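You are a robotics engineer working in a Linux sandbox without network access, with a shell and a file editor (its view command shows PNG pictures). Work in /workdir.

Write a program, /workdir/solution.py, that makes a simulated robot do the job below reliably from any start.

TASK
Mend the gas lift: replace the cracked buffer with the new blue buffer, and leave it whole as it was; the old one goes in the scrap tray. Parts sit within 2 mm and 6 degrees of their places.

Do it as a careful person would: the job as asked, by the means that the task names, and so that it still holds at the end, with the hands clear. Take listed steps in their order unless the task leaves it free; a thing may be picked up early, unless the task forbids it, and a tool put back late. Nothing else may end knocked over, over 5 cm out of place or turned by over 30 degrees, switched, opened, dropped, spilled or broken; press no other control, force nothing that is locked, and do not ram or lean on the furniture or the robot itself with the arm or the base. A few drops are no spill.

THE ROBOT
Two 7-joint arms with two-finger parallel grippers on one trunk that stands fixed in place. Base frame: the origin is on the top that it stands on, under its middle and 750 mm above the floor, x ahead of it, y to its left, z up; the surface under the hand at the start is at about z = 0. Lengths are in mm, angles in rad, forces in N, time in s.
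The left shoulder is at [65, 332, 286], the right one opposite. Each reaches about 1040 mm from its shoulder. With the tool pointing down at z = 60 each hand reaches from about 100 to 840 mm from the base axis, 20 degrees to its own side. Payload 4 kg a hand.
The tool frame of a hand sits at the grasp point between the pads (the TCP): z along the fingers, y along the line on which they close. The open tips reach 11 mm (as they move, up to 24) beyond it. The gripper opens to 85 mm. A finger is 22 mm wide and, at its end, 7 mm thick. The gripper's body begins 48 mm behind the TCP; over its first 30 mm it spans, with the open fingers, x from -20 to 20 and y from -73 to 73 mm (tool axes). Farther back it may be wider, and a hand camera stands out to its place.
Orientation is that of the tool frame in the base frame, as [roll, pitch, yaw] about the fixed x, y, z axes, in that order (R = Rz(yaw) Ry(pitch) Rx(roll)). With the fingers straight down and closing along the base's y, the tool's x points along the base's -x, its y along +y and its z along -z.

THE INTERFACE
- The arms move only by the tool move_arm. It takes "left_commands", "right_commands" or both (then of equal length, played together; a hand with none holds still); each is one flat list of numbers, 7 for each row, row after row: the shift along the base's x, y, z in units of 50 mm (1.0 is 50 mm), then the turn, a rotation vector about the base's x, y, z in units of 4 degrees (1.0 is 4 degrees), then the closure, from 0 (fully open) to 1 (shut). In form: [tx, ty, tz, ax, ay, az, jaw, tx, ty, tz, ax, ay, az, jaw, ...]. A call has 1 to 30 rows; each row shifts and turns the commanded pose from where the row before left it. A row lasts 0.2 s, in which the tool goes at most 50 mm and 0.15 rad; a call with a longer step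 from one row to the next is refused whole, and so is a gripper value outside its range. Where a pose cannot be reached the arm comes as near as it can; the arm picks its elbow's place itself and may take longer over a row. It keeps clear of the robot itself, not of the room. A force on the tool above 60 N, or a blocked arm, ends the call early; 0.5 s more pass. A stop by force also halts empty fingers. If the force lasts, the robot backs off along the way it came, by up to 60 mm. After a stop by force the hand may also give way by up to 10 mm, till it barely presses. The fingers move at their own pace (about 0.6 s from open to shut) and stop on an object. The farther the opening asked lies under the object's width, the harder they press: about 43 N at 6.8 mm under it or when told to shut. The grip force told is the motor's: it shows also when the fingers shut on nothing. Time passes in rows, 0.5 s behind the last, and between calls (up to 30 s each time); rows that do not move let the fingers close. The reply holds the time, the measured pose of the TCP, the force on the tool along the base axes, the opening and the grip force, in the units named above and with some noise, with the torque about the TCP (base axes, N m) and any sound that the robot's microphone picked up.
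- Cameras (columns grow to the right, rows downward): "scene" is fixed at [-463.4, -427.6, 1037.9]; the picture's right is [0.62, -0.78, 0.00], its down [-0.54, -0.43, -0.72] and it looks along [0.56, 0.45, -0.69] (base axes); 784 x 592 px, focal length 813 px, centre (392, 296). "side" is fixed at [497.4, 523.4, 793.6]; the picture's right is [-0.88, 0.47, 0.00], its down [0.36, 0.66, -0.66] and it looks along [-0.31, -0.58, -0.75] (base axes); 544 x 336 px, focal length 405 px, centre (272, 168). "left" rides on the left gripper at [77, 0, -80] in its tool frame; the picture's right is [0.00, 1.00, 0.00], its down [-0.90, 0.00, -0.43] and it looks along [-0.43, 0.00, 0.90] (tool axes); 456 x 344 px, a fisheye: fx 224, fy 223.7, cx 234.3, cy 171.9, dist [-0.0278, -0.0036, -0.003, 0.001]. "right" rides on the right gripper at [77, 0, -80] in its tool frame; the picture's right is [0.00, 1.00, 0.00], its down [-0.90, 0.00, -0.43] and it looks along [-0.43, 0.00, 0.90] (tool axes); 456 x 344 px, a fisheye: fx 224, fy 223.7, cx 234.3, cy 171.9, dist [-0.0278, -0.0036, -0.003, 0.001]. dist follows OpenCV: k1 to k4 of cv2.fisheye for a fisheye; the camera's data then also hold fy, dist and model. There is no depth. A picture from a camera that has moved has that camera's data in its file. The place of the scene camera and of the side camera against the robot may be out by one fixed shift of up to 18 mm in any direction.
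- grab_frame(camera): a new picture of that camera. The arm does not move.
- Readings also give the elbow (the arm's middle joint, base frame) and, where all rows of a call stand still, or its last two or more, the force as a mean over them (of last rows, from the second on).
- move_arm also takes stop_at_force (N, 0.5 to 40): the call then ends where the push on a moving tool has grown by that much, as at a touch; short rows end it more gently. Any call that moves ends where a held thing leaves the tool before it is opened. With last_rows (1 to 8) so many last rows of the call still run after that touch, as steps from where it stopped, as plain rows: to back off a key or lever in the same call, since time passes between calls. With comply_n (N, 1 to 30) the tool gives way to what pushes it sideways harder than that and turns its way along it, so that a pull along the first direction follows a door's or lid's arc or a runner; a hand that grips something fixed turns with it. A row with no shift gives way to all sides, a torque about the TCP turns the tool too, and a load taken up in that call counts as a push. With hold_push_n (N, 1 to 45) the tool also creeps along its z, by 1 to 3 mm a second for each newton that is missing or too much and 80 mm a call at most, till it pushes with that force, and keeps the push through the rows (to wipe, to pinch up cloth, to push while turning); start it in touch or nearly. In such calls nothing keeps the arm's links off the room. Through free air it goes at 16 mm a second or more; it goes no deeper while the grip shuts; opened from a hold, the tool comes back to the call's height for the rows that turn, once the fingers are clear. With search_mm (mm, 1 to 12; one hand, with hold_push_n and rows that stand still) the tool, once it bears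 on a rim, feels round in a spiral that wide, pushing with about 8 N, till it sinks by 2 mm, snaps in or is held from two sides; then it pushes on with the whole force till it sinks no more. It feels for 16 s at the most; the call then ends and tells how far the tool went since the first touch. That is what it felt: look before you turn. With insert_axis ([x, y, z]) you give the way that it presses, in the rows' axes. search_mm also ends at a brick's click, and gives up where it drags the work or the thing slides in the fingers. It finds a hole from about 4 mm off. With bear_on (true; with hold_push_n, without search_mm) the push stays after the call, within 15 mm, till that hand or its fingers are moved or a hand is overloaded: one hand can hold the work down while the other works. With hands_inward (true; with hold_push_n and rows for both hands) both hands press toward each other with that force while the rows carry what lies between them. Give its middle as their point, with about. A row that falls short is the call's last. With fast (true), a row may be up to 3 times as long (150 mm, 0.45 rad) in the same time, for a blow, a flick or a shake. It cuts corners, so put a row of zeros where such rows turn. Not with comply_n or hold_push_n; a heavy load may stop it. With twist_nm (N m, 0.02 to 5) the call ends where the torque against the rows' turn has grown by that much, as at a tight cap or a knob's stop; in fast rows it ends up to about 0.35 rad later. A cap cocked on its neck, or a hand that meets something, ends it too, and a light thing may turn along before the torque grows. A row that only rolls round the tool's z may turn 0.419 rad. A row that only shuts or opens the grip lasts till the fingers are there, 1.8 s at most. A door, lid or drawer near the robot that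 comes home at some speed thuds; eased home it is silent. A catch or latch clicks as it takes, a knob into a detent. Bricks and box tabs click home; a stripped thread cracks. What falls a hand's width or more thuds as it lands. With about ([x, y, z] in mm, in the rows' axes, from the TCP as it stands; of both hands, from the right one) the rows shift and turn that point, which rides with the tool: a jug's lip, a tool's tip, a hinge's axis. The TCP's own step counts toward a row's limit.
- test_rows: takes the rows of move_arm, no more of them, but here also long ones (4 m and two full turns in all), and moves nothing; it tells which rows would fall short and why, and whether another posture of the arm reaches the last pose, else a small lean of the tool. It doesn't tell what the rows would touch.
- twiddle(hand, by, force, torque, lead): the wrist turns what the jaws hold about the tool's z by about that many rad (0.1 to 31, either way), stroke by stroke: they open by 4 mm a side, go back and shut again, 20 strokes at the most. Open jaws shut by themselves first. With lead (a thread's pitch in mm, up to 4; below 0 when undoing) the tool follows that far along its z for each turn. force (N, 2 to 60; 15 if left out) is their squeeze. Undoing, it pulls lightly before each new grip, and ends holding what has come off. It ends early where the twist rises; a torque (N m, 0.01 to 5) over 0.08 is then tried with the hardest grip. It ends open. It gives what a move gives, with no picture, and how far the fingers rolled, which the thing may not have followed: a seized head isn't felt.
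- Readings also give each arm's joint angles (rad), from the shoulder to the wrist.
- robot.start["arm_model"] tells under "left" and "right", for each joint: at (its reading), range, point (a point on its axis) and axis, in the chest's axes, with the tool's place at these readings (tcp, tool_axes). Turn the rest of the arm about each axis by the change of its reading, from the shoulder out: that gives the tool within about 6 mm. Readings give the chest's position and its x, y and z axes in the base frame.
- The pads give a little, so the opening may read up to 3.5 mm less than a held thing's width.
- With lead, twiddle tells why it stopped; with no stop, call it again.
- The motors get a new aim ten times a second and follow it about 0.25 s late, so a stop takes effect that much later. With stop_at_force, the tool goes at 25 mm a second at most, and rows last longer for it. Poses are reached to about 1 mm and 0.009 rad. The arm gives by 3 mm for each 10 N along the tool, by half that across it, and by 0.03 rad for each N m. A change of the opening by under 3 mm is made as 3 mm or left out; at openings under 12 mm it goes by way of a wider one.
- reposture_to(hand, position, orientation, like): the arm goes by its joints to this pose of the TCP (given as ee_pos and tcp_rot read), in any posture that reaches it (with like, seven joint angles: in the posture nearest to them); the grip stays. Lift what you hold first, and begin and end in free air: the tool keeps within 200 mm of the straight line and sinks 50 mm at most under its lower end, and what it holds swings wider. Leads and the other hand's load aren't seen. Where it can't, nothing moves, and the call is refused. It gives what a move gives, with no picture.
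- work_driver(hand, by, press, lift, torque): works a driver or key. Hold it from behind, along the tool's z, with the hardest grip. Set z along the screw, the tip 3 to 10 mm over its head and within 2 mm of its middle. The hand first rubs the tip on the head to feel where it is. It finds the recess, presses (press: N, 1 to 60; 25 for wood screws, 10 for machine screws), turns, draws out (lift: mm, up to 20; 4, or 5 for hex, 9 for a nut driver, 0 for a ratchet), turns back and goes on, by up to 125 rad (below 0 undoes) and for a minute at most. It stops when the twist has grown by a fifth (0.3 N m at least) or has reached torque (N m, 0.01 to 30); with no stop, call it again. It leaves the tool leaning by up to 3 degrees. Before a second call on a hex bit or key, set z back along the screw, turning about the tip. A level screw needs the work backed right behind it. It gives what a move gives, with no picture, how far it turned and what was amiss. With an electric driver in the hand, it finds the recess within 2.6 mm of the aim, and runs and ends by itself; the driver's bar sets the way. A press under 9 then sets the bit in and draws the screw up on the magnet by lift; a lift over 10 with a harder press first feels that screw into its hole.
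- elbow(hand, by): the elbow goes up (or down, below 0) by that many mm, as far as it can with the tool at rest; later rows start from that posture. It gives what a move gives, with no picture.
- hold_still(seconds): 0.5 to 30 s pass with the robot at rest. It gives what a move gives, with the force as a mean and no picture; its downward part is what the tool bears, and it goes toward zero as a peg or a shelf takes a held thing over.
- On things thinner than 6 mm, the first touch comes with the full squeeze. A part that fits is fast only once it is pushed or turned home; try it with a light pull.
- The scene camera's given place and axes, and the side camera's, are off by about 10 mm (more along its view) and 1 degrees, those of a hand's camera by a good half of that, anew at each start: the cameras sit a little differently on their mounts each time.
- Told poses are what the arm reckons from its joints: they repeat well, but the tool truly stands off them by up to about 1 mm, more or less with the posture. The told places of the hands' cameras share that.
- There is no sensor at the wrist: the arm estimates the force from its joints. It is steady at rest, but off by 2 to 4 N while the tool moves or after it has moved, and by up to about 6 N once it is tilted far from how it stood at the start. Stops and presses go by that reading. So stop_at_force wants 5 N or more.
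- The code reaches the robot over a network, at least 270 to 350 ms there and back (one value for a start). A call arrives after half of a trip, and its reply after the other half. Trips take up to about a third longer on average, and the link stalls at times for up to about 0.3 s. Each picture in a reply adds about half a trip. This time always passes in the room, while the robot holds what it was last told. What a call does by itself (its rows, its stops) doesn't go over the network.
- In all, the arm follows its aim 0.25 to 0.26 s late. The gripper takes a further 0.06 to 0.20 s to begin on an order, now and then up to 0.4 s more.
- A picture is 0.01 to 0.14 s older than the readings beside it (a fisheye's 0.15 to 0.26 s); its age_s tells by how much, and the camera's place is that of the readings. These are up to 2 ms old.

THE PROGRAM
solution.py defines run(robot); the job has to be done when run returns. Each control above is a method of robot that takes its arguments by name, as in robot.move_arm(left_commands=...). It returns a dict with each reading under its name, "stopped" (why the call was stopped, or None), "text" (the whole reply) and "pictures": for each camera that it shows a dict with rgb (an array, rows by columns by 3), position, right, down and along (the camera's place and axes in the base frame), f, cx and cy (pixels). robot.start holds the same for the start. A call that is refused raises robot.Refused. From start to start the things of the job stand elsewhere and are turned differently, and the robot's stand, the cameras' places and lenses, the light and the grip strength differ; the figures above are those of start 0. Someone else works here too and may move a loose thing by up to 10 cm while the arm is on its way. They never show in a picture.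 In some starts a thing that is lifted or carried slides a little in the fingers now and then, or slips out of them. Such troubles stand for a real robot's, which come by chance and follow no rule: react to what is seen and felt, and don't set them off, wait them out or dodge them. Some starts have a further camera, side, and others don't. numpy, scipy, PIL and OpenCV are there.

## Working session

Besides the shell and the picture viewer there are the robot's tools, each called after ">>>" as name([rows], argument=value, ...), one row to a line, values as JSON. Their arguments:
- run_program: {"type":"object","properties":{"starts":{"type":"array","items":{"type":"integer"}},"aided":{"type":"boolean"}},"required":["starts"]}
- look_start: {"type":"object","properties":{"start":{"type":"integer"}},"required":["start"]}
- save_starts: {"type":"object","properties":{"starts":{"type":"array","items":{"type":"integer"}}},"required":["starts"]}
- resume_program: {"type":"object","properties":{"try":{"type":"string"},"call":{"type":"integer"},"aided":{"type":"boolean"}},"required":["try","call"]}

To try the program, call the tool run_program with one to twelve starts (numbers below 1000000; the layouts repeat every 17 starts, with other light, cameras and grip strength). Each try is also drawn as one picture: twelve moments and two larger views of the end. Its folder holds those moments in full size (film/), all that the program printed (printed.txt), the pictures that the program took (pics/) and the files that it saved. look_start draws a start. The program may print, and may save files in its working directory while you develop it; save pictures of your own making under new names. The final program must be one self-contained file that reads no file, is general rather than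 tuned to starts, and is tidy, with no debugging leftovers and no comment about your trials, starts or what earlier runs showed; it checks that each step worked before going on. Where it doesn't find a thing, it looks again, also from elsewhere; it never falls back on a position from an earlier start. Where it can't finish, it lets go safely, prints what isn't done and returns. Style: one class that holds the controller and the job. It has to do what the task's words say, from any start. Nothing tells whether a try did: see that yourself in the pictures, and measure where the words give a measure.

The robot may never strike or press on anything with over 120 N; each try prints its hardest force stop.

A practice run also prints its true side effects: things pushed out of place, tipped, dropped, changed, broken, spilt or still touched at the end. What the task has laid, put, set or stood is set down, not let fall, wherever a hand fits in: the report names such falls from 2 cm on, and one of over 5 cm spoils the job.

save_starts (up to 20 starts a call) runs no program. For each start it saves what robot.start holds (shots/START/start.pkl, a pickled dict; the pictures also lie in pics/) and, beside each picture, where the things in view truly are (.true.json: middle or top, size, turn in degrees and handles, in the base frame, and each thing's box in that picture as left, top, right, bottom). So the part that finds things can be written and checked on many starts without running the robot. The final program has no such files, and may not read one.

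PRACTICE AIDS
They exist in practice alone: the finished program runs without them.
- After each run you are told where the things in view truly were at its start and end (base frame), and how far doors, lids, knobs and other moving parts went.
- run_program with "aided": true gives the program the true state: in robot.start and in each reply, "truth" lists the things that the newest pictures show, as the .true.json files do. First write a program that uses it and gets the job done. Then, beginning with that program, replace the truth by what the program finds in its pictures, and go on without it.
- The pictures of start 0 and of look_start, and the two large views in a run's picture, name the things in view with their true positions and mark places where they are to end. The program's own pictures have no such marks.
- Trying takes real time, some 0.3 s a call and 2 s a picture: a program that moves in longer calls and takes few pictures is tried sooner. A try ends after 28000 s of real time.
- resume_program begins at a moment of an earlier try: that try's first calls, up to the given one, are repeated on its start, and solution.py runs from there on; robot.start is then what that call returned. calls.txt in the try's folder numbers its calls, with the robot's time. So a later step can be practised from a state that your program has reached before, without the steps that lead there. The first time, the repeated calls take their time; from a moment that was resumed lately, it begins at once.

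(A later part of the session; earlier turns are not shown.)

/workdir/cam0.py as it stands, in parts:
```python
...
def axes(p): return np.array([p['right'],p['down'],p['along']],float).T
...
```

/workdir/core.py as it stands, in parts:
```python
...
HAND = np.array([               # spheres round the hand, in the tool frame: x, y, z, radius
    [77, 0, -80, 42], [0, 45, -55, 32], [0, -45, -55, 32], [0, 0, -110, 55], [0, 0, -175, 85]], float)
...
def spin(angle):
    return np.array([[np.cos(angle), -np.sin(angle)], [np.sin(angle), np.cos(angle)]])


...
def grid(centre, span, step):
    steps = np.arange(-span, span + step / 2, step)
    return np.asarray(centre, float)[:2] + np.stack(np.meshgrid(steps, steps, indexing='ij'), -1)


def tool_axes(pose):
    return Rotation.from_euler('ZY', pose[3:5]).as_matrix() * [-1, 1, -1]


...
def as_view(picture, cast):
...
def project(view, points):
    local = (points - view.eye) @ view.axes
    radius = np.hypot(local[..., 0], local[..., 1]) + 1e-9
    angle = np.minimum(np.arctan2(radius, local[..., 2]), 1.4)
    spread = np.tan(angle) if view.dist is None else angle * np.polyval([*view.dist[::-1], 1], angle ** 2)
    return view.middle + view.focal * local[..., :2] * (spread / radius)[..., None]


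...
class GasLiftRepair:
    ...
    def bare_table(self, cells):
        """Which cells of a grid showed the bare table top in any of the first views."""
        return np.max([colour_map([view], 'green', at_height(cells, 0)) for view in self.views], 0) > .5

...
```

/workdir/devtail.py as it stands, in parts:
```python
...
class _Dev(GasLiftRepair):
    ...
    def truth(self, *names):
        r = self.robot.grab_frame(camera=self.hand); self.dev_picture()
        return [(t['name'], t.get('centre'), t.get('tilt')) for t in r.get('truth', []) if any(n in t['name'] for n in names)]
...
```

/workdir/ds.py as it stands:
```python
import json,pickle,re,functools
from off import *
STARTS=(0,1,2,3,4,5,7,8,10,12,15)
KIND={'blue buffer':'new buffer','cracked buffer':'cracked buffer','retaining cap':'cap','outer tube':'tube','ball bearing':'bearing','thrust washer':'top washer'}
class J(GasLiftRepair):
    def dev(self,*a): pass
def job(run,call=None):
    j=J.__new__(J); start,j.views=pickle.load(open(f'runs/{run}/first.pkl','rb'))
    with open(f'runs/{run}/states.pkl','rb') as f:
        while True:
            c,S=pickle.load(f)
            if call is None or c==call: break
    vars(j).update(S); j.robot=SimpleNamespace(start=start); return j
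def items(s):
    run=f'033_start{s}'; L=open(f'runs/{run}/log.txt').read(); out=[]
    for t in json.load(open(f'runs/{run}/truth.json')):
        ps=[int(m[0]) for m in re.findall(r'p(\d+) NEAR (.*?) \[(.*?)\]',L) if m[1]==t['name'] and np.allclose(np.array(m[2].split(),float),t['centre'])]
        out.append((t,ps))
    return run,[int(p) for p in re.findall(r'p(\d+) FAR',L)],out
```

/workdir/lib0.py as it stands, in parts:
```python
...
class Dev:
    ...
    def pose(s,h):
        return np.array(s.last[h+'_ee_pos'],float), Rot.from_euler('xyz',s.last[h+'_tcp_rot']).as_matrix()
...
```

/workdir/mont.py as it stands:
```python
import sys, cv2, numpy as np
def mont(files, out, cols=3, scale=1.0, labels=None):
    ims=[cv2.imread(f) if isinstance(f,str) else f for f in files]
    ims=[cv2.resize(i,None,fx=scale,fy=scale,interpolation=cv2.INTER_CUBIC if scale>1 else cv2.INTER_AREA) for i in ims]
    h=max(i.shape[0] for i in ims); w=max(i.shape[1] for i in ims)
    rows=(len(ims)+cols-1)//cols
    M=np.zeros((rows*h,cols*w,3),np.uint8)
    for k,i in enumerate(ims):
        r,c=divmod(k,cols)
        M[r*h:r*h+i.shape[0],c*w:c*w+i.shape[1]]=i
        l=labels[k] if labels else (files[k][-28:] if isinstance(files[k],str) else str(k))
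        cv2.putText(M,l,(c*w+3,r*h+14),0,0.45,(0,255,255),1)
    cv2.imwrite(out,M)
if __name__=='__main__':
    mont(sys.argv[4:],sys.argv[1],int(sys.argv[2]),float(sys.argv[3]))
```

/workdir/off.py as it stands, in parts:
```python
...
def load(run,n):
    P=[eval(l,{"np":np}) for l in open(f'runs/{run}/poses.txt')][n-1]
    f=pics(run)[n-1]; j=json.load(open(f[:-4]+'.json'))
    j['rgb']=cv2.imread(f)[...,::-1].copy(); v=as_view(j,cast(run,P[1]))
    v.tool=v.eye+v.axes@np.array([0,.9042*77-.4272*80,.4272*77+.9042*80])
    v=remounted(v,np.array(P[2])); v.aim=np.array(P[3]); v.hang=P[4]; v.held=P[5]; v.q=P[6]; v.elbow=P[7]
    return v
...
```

```bash
cd /workdir && python3 - <<'E'
import glob,json,numpy as np
for f in sorted(glob.glob('runs/035_*/log.txt')):
    print(f.split('/')[1])
    for l in open(f):
        if 'TRIAL' in l:
            d=json.loads(l.split('TRIAL ')[1])
            if d['inside']>-3.6: print('  ',int(d['up']),'sg%+d l%.2f in%+.1f dz%+.1f cl%.0f side%+.1f true%+.1f'%(d['sign'],d['lean'],d['inside'],d['dz'],d['close'],d['side'],d['side']+d['verr'][1]+d['perr'][1]),'w%.1f f%.0f F%.0f'%(d['w0'],d['f0'],d['F']),'mv',d['moved'] if not d['up'] else '', 'st',d['stage'])
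E
```

```text
035_start0
   1 sg-1 l0.12 in+1.0 dz+1.0 cl20 side-1.2 true-1.3 w25.2 f25 F5 mv  st 3
   0 sg-1 l0.20 in-3.5 dz+0.0 cl22 side-1.2 true-1.1 w20.8 f1 F4 mv [-3.9, -0.9] st 3
   1 sg-1 l0.12 in+1.0 dz+1.0 cl22 side-1.2 true-0.4 w25.2 f21 F4 mv  st 3
   1 sg-1 l0.20 in-2.0 dz+1.0 cl20 side+1.2 true+1.5 w25.2 f25 F5 mv  st 3
   0 sg-1 l0.30 in-3.5 dz-1.5 cl24 side+1.2 true+1.2 w22.8 f1 F9 mv [-4.2, 2.0] st 3
   0 sg-1 l0.12 in-0.5 dz+0.0 cl22 side-1.2 true-1.1 w22.8 f38 F18 mv [-4.0, -5.9] st 0
   0 sg-1 l0.30 in-2.0 dz+1.0 cl20 side+0.0 true+0.8 w19.6 f0 F6 mv [-3.4, -1.5] st 0
   0 sg-1 l0.20 in+2.5 dz-1.5 cl22 side+1.2 true+3.2 w22.3 f0 F0 mv [-0.5, 1.1] st 0
   0 sg-1 l0.30 in-2.0 dz+1.0 cl24 side+1.2 true+1.6 w24.4 f3 F3 mv [-3.0, 0.9] st 0
   1 sg-1 l0.12 in+2.5 dz-1.5 cl20 side+0.0 true+1.4 w25.9 f28 F7 mv  st 3
   1 sg-1 l0.20 in+1.0 dz+0.0 cl24 side-1.2 true-1.7 w25.9 f2 F0 mv  st 3
   0 sg-1 l0.30 in+2.5 dz+1.0 cl20 side+0.0 true+1.8 w18.4 f0 F4 mv [1.4, 0.8] st 0
   0 sg-1 l0.12 in-0.5 dz+1.0 cl22 side+1.2 true+2.6 w22.1 f0 F-0 mv [-1.1, 0.2] st 0
   0 sg-1 l0.20 in-2.0 dz-1.5 cl20 side+1.2 true+1.8 w24.0 f17 F10 mv [-1.3, 2.3] st 0
   0 sg-1 l0.12 in-0.5 dz-1.5 cl20 side+1.2 true+3.0 w19.6 f0 F2 mv [-2.7, -0.0] st 0
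   0 sg-1 l0.30 in-3.5 dz+0.0 cl20 side+0.0 true+0.1 w20.8 f0 F-1 mv [-8.9, 2.4] st 3
   1 sg-1 l0.30 in+2.5 dz+1.0 cl22 side-1.2 true-0.1 w25.2 f17 F5 mv  st 3
035_start12
   0 sg-1 l0.12 in+1.0 dz-1.5 cl20 side+1.2 true+0.6 w25.5 f23 F6 mv [-0.2, 1.6] st 0
   0 sg-1 l0.12 in+2.5 dz+1.0 cl20 side-1.2 true-3.1 w19.6 f1 F1 mv [-0.0, -2.3] st 0
   0 sg-1 l0.20 in-0.5 dz+1.0 cl20 side+1.2 true+0.6 w19.6 f0 F2 mv [-8.1, 0.7] st 0
   0 sg-1 l0.30 in+1.0 dz+0.0 cl24 side+0.0 true-1.8 w24.9 f0 F2 mv [-3.1, 0.3] st 3
   0 sg-1 l0.30 in+2.5 dz+1.0 cl20 side+1.2 true+1.0 w19.6 f0 F3 mv [-0.8, 0.4] st 0
   0 sg-1 l0.30 in+1.0 dz+1.0 cl20 side+1.2 true+0.6 w19.9 f0 F3 mv [-0.5, 0.3] st 0
   0 sg-1 l0.30 in-2.0 dz+0.0 cl24 side+1.2 true+1.6 w24.9 f2 F5 mv [-1.5, 1.0] st 0
   1 sg-1 l0.30 in-0.5 dz+0.0 cl22 side-1.2 true-1.5 w26.0 f17 F3 mv  st 3
   0 sg-1 l0.30 in-2.0 dz+1.0 cl20 side+0.0 true-0.3 w19.6 f0 F3 mv [-7.7, 0.7] st 0
   0 sg-1 l0.20 in+2.5 dz-1.5 cl24 side+1.2 true+0.3 w25.5 f10 F5 mv [0.3, 1.2] st 0
   0 sg-1 l0.20 in+2.5 dz+0.0 cl20 side-1.2 true-2.2 w19.3 f0 F6 mv [-0.3, -1.8] st 0
   0 sg-1 l0.12 in-3.5 dz-1.5 cl24 side+0.0 true-0.1 w24.9 f2 F6 mv [0.1, -0.2] st 0
   0 sg-1 l0.30 in+1.0 dz+0.0 cl20 side+1.2 true+0.2 w18.5 f0 F10 mv [0.5, 0.4] st 0
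   0 sg-1 l0.12 in+1.0 dz+1.0 cl22 side+1.2 true-0.3 w20.7 f1 F4 mv [0.3, 0.5] st 0
   0 sg-1 l0.30 in-2.0 dz+0.0 cl24 side-1.2 true-2.3 w24.4 f2 F2 mv [-3.4, -1.5] st 0
   0 sg-1 l0.20 in-0.5 dz+0.0 cl20 side-1.2 true-2.4 w25.5 f24 F5 mv [-1.5, -4.1] st 0
035_start13
   1 sg-1 l0.30 in+2.5 dz+1.0 cl20 side-1.2 true-2.4 w25.3 f24 F1 mv  st 3
   1 sg-1 l0.20 in+2.5 dz-1.5 cl24 side+0.0 true-0.6 w25.3 f12 F5 mv  st 3
   0 sg-1 l0.20 in-3.5 dz-1.5 cl24 side+1.2 true+0.7 w22.1 f0 F6 mv [-9.2, 1.3] st 3
   0 sg-1 l0.30 in+1.0 dz+1.0 cl20 side+0.0 true-0.8 w19.8 f0 F3 mv [-0.1, -0.2] st 1
   0 sg-1 l0.12 in-2.0 dz+1.0 cl24 side+1.2 true+0.7 w24.3 f0 F-0 mv [-1.3, 1.2] st 0
   0 sg-1 l0.12 in+1.0 dz+1.0 cl24 side+0.0 true+0.4 w24.3 f0 F-1 mv [-0.5, 1.6] st 0
   0 sg-1 l0.30 in-0.5 dz-1.5 cl24 side+0.0 true+1.7 w25.3 f13 F8 mv [-0.6, 1.3] st 0
   0 sg-1 l0.20 in-2.0 dz-1.5 cl24 side+1.2 true+0.8 w24.3 f0 F6 mv [-3.1, 1.5] st 0
   0 sg-1 l0.30 in+2.5 dz+0.0 cl22 side+1.2 true+1.5 w22.1 f1 F4 mv [0.4, 2.6] st 0
   0 sg-1 l0.20 in-2.0 dz-1.5 cl20 side+0.0 true-1.0 w23.0 f19 F8 mv [-3.5, -0.3] st 0
   0 sg-1 l0.30 in+2.5 dz-1.5 cl20 side-1.2 true-1.3 w18.9 f1 F10 mv [-0.1, -0.5] st 0
   0 sg-1 l0.20 in+2.5 dz+1.0 cl20 side+0.0 true-0.2 w18.9 f0 F4 mv [-0.9, 0.4] st 0
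   0 sg-1 l0.20 in-2.0 dz-1.5 cl20 side+1.2 true+0.8 w19.8 f0 F1 mv [-1.5, 1.4] st 0
   1 sg-1 l0.20 in-3.5 dz+0.0 cl24 side-1.2 true-1.5 w23.7 f1 F4 mv  st 0
   0 sg-1 l0.30 in-0.5 dz-1.5 cl24 side-1.2 true-1.3 w24.0 f0 F0 mv [-0.7, -1.3] st 0
   0 sg-1 l0.30 in-3.5 dz+1.0 cl20 side+1.2 true+0.9 w19.5 f0 F0 mv [-6.7, 0.7] st 0
   1 sg-1 l0.20 in-0.5 dz+1.0 cl22 side-1.2 true-2.2 w25.3 f18 F0 mv  st 3
035_start17
   0 sg+1 l0.30 in+2.5 dz+0.0 cl24 side+1.2 true+2.3 w24.4 f1 F2 mv [-1.3, 0.2] st 0
   0 sg+1 l0.12 in+1.0 dz+1.0 cl24 side-1.2 true+0.3 w24.4 f1 F1 mv [-1.1, -2.0] st 0
   0 sg+1 l0.30 in-2.0 dz-1.5 cl20 side+0.0 true+4.7 w20.4 f0 F0 mv [2.3, -2.3] st 0
   0 sg+1 l0.30 in-0.5 dz+1.0 cl24 side+1.2 true+2.3 w24.4 f0 F-0 mv [-0.3, 3.7] st 0
   0 sg+1 l0.30 in+1.0 dz+0.0 cl22 side-1.2 true+0.8 w22.0 f1 F3 mv [-0.8, -1.1] st 0
   0 sg+1 l0.20 in-2.0 dz+0.0 cl24 side+1.2 true+3.1 w24.8 f5 F2 mv [3.6, 1.0] st 0
   0 sg+1 l0.30 in+2.5 dz+1.0 cl20 side-1.2 true+1.7 w17.2 f1 F5 mv [-1.5, -1.6] st 0
   0 sg+1 l0.12 in+1.0 dz-1.5 cl24 side+0.0 true+5.1 w13.6 f0 F4 mv [-2.3, 10.0] st 0
   0 sg+1 l0.12 in+2.5 dz-1.5 cl20 side+1.2 true+4.5 w20.0 f0 F-2 mv [-1.1, 2.5] st 0
   0 sg+1 l0.30 in-0.5 dz+0.0 cl20 side+0.0 true+2.4 w25.6 f20 F4 mv [-0.6, 0.4] st 0
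   0 sg+1 l0.12 in-0.5 dz-1.5 cl24 side-1.2 true+1.2 w25.6 f41 F9 mv [-1.2, 18.2] st 0
   0 sg+1 l0.12 in+2.5 dz-1.5 cl22 side+1.2 true+3.2 w24.8 f20 F5 mv [-2.4, -0.9] st 0
   1 sg+1 l0.30 in+1.0 dz+1.0 cl24 side-1.2 true+0.2 w25.2 f1 F-1 mv  st 3
035_start25
   0 sg-1 l0.30 in-2.0 dz+1.0 cl22 side+0.0 true+0.6 w22.3 f0 F-1 mv [-6.4, 0.9] st 0
   0 sg-1 l0.30 in+2.5 dz+0.0 cl22 side+0.0 true+1.9 w22.3 f1 F1 mv [-0.7, -0.1] st 0
   0 sg-1 l0.12 in+2.5 dz+1.0 cl22 side+0.0 true-0.3 w22.8 f0 F1 mv [-1.6, -0.0] st 3
   1 sg-1 l0.20 in+1.0 dz+1.0 cl22 side-1.2 true-0.9 w25.2 f17 F10 mv  st 3
   0 sg-1 l0.12 in-2.0 dz-1.5 cl22 side+1.2 true+1.9 w26.4 f0 F1 mv [-10.9, 0.8] st 0
   0 sg-1 l0.12 in-2.0 dz-1.5 cl20 side+0.0 true-1.2 w19.7 f2 F12 mv [-6.3, 1.1] st 0
   0 sg-1 l0.12 in-2.0 dz+1.0 cl22 side+1.2 true-0.3 w22.1 f0 F-1 mv [-4.2, 1.7] st 0
   0 sg-1 l0.20 in+1.0 dz-1.5 cl24 side+1.2 true+3.0 w24.0 f0 F0 mv [-1.3, -1.1] st 0
   1 sg-1 l0.12 in+1.0 dz+1.0 cl24 side+1.2 true+1.1 w25.2 f0 F1 mv  st 3
   0 sg-1 l0.30 in-3.5 dz+0.0 cl20 side-1.2 true-1.6 w23.5 f17 F3 mv [-2.5, -0.6] st 0
   0 sg-1 l0.20 in-2.0 dz+0.0 cl24 side+1.2 true+1.0 w24.5 f6 F3 mv [-3.0, 1.2] st 0
   0 sg-1 l0.12 in+2.5 dz+1.0 cl24 side+1.2 true+1.0 w25.9 f3 F0 mv [-1.4, 2.3] st 0
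   0 sg-1 l0.30 in+1.0 dz+1.0 cl24 side+0.0 true-0.1 w25.2 f1 F0 mv [-1.7, 0.6] st 0
   0 sg-1 l0.12 in-3.5 dz+1.0 cl22 side+1.2 true+1.6 w20.9 f1 F6 mv [-5.1, 2.4] st 3
035_start29
   0 sg-1 l0.30 in+1.0 dz+1.0 cl24 side+1.2 true+0.3 w24.4 f0 F1 mv [-1.2, -8.7] st 0
   0 sg-1 l0.12 in-2.0 dz-1.5 cl24 side+1.2 true+1.1 w24.0 f6 F5 mv [-1.6, 1.9] st 0
   0 sg-1 l0.20 in+2.5 dz+1.0 cl22 side+1.2 true+1.3 w22.9 f0 F6 mv [-0.6, 0.6] st 3
   1 sg-1 l0.20 in-0.5 dz+1.0 cl24 side-1.2 true-1.0 w24.9 f1 F1 mv  st 3
   0 sg-1 l0.30 in+2.5 dz+1.0 cl20 side+0.0 true+0.9 w20.0 f0 F5 mv [-1.0, 1.0] st 0
   0 sg-1 l0.12 in+1.0 dz+1.0 cl24 side+0.0 true+0.3 w24.9 f1 F2 mv [-3.4, 1.1] st 0
   0 sg-1 l0.30 in-2.0 dz+1.0 cl20 side-1.2 true-0.8 w20.5 f0 F0 mv [-2.7, -0.0] st 3
   1 sg-1 l0.30 in-0.5 dz-1.5 cl24 side+0.0 true-0.9 w25.5 f2 F2 mv  st 3
   1 sg-1 l0.20 in-0.5 dz-1.5 cl22 side-1.2 true-1.2 w25.5 f17 F12 mv  st 3
   0 sg-1 l0.12 in+2.5 dz+1.0 cl20 side-1.2 true-2.1 w19.6 f0 F6 mv [-0.4, -9.4] st 0
   1 sg-1 l0.12 in+2.5 dz+0.0 cl24 side+0.0 true-0.5 w25.3 f3 F5 mv  st 3
   1 sg-1 l0.20 in+1.0 dz+0.0 cl20 side+1.2 true+1.0 w25.3 f21 F3 mv  st 3
   1 sg-1 l0.12 in+1.0 dz+1.0 cl24 side-1.2 true-1.1 w25.3 f0 F2 mv  st 3
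   1 sg-1 l0.30 in-0.5 dz-1.5 cl22 side+0.0 true+1.3 w25.3 f16 F6 mv  st 3
   1 sg-1 l0.12 in-2.0 dz-1.5 cl20 side+1.2 true+2.4 w25.3 f20 F10 mv  st 3
   0 sg-1 l0.30 in-2.0 dz+1.0 cl22 side+1.2 true+1.4 w22.4 f2 F1 mv [-1.4, 12.0] st 1
035_start8
   0 sg-1 l0.30 in-2.0 dz+0.0 cl20 side+0.0 true+1.9 w19.5 f1 F0 mv [-2.4, 1.0] st 0
   0 sg-1 l0.30 in+1.0 dz-1.5 cl22 side+0.0 true+0.7 w25.5 f18 F6 mv [1.4, -2.6] st 0
   0 sg-1 l0.30 in-0.5 dz+0.0 cl24 side-1.2 true-0.7 w25.2 f2 F1 mv [0.2, -1.8] st 0
   0 sg-1 l0.30 in-0.5 dz+1.0 cl24 side-1.2 true+0.4 w25.2 f1 F-1 mv [-0.0, -1.0] st 3
   0 sg-1 l0.20 in+2.5 dz+1.0 cl22 side+0.0 true+0.8 w22.5 f0 F2 mv [-0.0, 0.4] st 0
   1 sg-1 l0.12 in-0.5 dz-1.5 cl20 side-1.2 true+1.2 w25.2 f22 F6 mv  st 3
   0 sg-1 l0.20 in+2.5 dz+1.0 cl24 side+0.0 true+1.9 w24.5 f6 F6 mv [0.0, 0.0] st 0
   0 sg-1 l0.12 in-0.5 dz+1.0 cl20 side+1.2 true+3.1 w20.0 f0 F1 mv [-3.6, 0.1] st 0
   0 sg-1 l0.20 in-2.0 dz+1.0 cl20 side-1.2 true+0.3 w19.2 f0 F1 mv [-2.7, 0.5] st 0
   0 sg-1 l0.30 in-0.5 dz-1.5 cl24 side+1.2 true+4.3 w24.8 f0 F-1 mv [-2.8, 4.0] st 3
   0 sg-1 l0.30 in+1.0 dz+1.0 cl20 side+1.2 true+1.9 w19.5 f0 F2 mv [0.1, 3.3] st 0
   0 sg-1 l0.20 in+2.5 dz-1.5 cl24 side+1.2 true+3.6 w14.5 f0 F3 mv [0.0, 0.2] st 0
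   0 sg-1 l0.30 in-3.5 dz+1.0 cl20 side+1.2 true+2.2 w18.5 f0 F3 mv [-2.9, 0.8] st 0
   0 sg-1 l0.30 in-0.5 dz+0.0 cl20 side+0.0 true+1.7 w26.0 f24 F2 mv [-1.0, 5.0] st 0
035_start9
   1 sg-1 l0.20 in+2.5 dz+0.0 cl24 side-1.2 true-1.3 w25.2 f8 F2 mv  st 3
   1 sg-1 l0.12 in-2.0 dz-1.5 cl24 side+0.0 true-0.7 w23.2 f6 F4 mv  st 3
   0 sg-1 l0.30 in-0.5 dz+1.0 cl22 side+1.2 true+1.1 w26.0 f17 F5 mv [-0.2, 3.2] st 0
   0 sg-1 l0.30 in-0.5 dz+1.0 cl22 side+1.2 true-0.1 w22.4 f0 F-0 mv [1.0, -0.2] st 0
   1 sg-1 l0.20 in-2.0 dz+1.0 cl20 side+1.2 true+1.5 w25.2 f21 F-2 mv  st 3
   1 sg-1 l0.30 in-0.5 dz-1.5 cl24 side+0.0 true-0.8 w25.2 f7 F4 mv  st 3
   1 sg-1 l0.20 in+2.5 dz+0.0 cl24 side+0.0 true-0.3 w25.2 f7 F2 mv  st 3
   0 sg-1 l0.20 in+2.5 dz+0.0 cl24 side+1.2 true+0.3 w23.6 f4 F3 mv [-0.8, 0.8] st 0
   0 sg-1 l0.30 in-2.0 dz+0.0 cl22 side-1.2 true-0.2 w22.4 f0 F-0 mv [-1.8, 2.4] st 0
   0 sg-1 l0.20 in-3.5 dz+1.0 cl20 side-1.2 true-1.7 w19.2 f0 F2 mv [-2.2, -1.2] st 0
   1 sg-1 l0.20 in+1.0 dz+1.0 cl20 side+0.0 true-1.1 w25.6 f23 F-2 mv  st 3
   1 sg-1 l0.30 in-0.5 dz+1.0 cl20 side-1.2 true-1.1 w26.0 f22 F-3 mv  st 3
   0 sg-1 l0.20 in-2.0 dz-1.5 cl20 side+1.2 true-1.3 w24.4 f21 F10 mv [-1.5, -0.0] st 0
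   0 sg-1 l0.30 in+2.5 dz+0.0 cl24 side+0.0 true+0.2 w25.2 f1 F0 mv [0.4, 1.0] st 3
   0 sg-1 l0.12 in-2.0 dz+1.0 cl20 side+0.0 true-0.5 w19.6 f0 F-2 mv [-2.4, -0.6] st 0
   0 sg-1 l0.30 in+2.5 dz+1.0 cl24 side-1.2 true-2.0 w24.8 f1 F-1 mv [0.8, -0.4] st 3
   0 sg-1 l0.20 in-2.0 dz-1.5 cl20 side+0.0 true-2.5 w19.6 f0 F7 mv [-1.3, 2.2] st 0
   0 sg-1 l0.30 in-2.0 dz+1.0 cl22 side-1.2 true-1.2 w20.8 f0 F1 mv [-2.0, -1.4] st 0
```

```bash
cd /workdir && ls runs/033_start3 runs/033_start3/film | head -40; cat > t13.py <<'E'
from ds import *
ims=[];lab=[]
for s in STARTS:
    j=job(f'033_start{s}')
    cells=grid(j.stand.pose,480,5)
    green=cv2.morphologyEx(np.uint8(j.bare_table(cells)),cv2.MORPH_CLOSE,np.ones((2,2),np.uint8))
    im=np.zeros(green.shape+(3,),np.uint8); im[green>0]=(60,140,60)
    for th,c in ((j.stand,(0,200,230)),(j.board,(150,190,210)),(j.tray,(0,0,200))):
        b=(abs((cells-th.pose[:2])@spin(th.pose[2]))-th.half).max(-1); im[b<0]=c
    for t in json.load(open(f'runs/033_start{s}/truth.json')):
        im[np.linalg.norm(cells-t['centre'][:2],axis=-1)<8]=(255,0,255)
    im[np.linalg.norm(cells-j.shoulder[:2],axis=-1)<15]=(255,255,255)
    ims.append(im[::-1,::-1].copy()); lab.append(str(s))
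mont(ims,'v/a.png',4,1.6,lab)
E
python3 t13.py
```

```text
runs/033_start3:
calls.txt
film
film.png
first.pkl
log.txt
pics
poses.txt
printed.txt
solution.py
states.pkl
truth.json

runs/033_start3/film:
00_0s.png
01_23s.png
02_44s.png
03_69s.png
04_92s.png
05_113s.png
06_146s.png
07_173s.png
08_217s.png
09_270s.png
10_320s.png
11_383s.png
```

View /workdir/v/a.png

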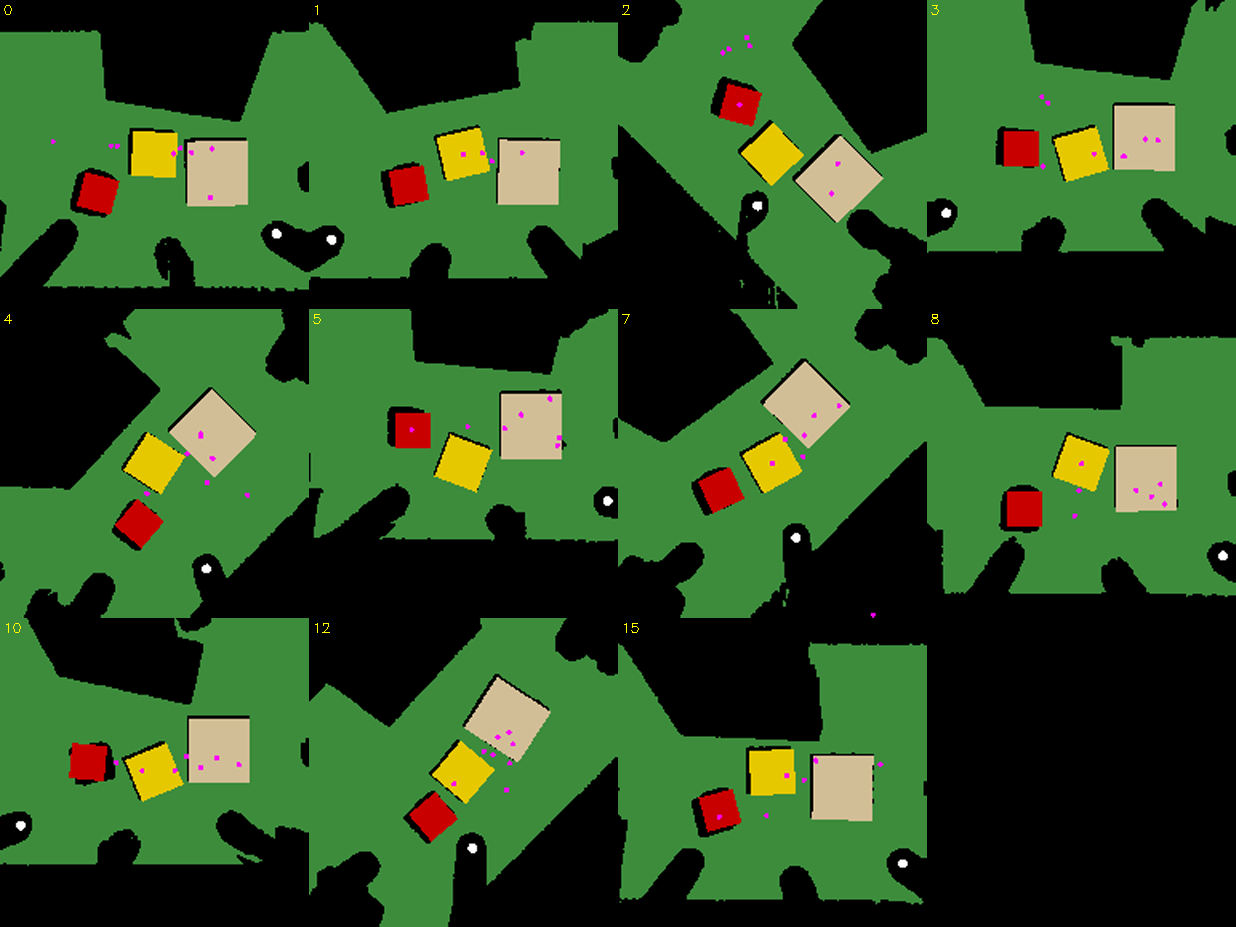

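```bash
cd /workdir
cat > t14.py <<'E'
import json,cv2,numpy as np
from core import *
from mont import mont
ims=[]
for cam in ('scene','side'):
    j=json.load(open(f'start0/pics/000_{cam}.json')); im=cv2.imread(f'start0/pics/000_{cam}.png'); j['rgb']=im
    v=as_view(j,1); k=3; im=cv2.resize(im,None,fx=k,fy=k,interpolation=cv2.INTER_CUBIC)
    for p in ([455.6,-60.1,369.7],[305.6,220.7,444.3]):
        ax=tool_axes(np.r_[p,0,0]); C=p+np.r_[HAND[:,:3],[[0,0,-309.5]]]@ax.T; R=np.r_[HAND[:,3],60]
        for c,r in zip(C,R):
            cv2.circle(im,tuple((project(v,c)*k).astype(int)),int(r*v.focal[0]/((c-v.eye)@v.axes[:,2])*k),(255,0,255),1)
    ims.append(im)
cv2.imwrite('v/a.png',ims[0][0:900,500:1800]); cv2.imwrite('v/b.png',ims[1])
E
python3 t14.py
```

```text
(no output)
```

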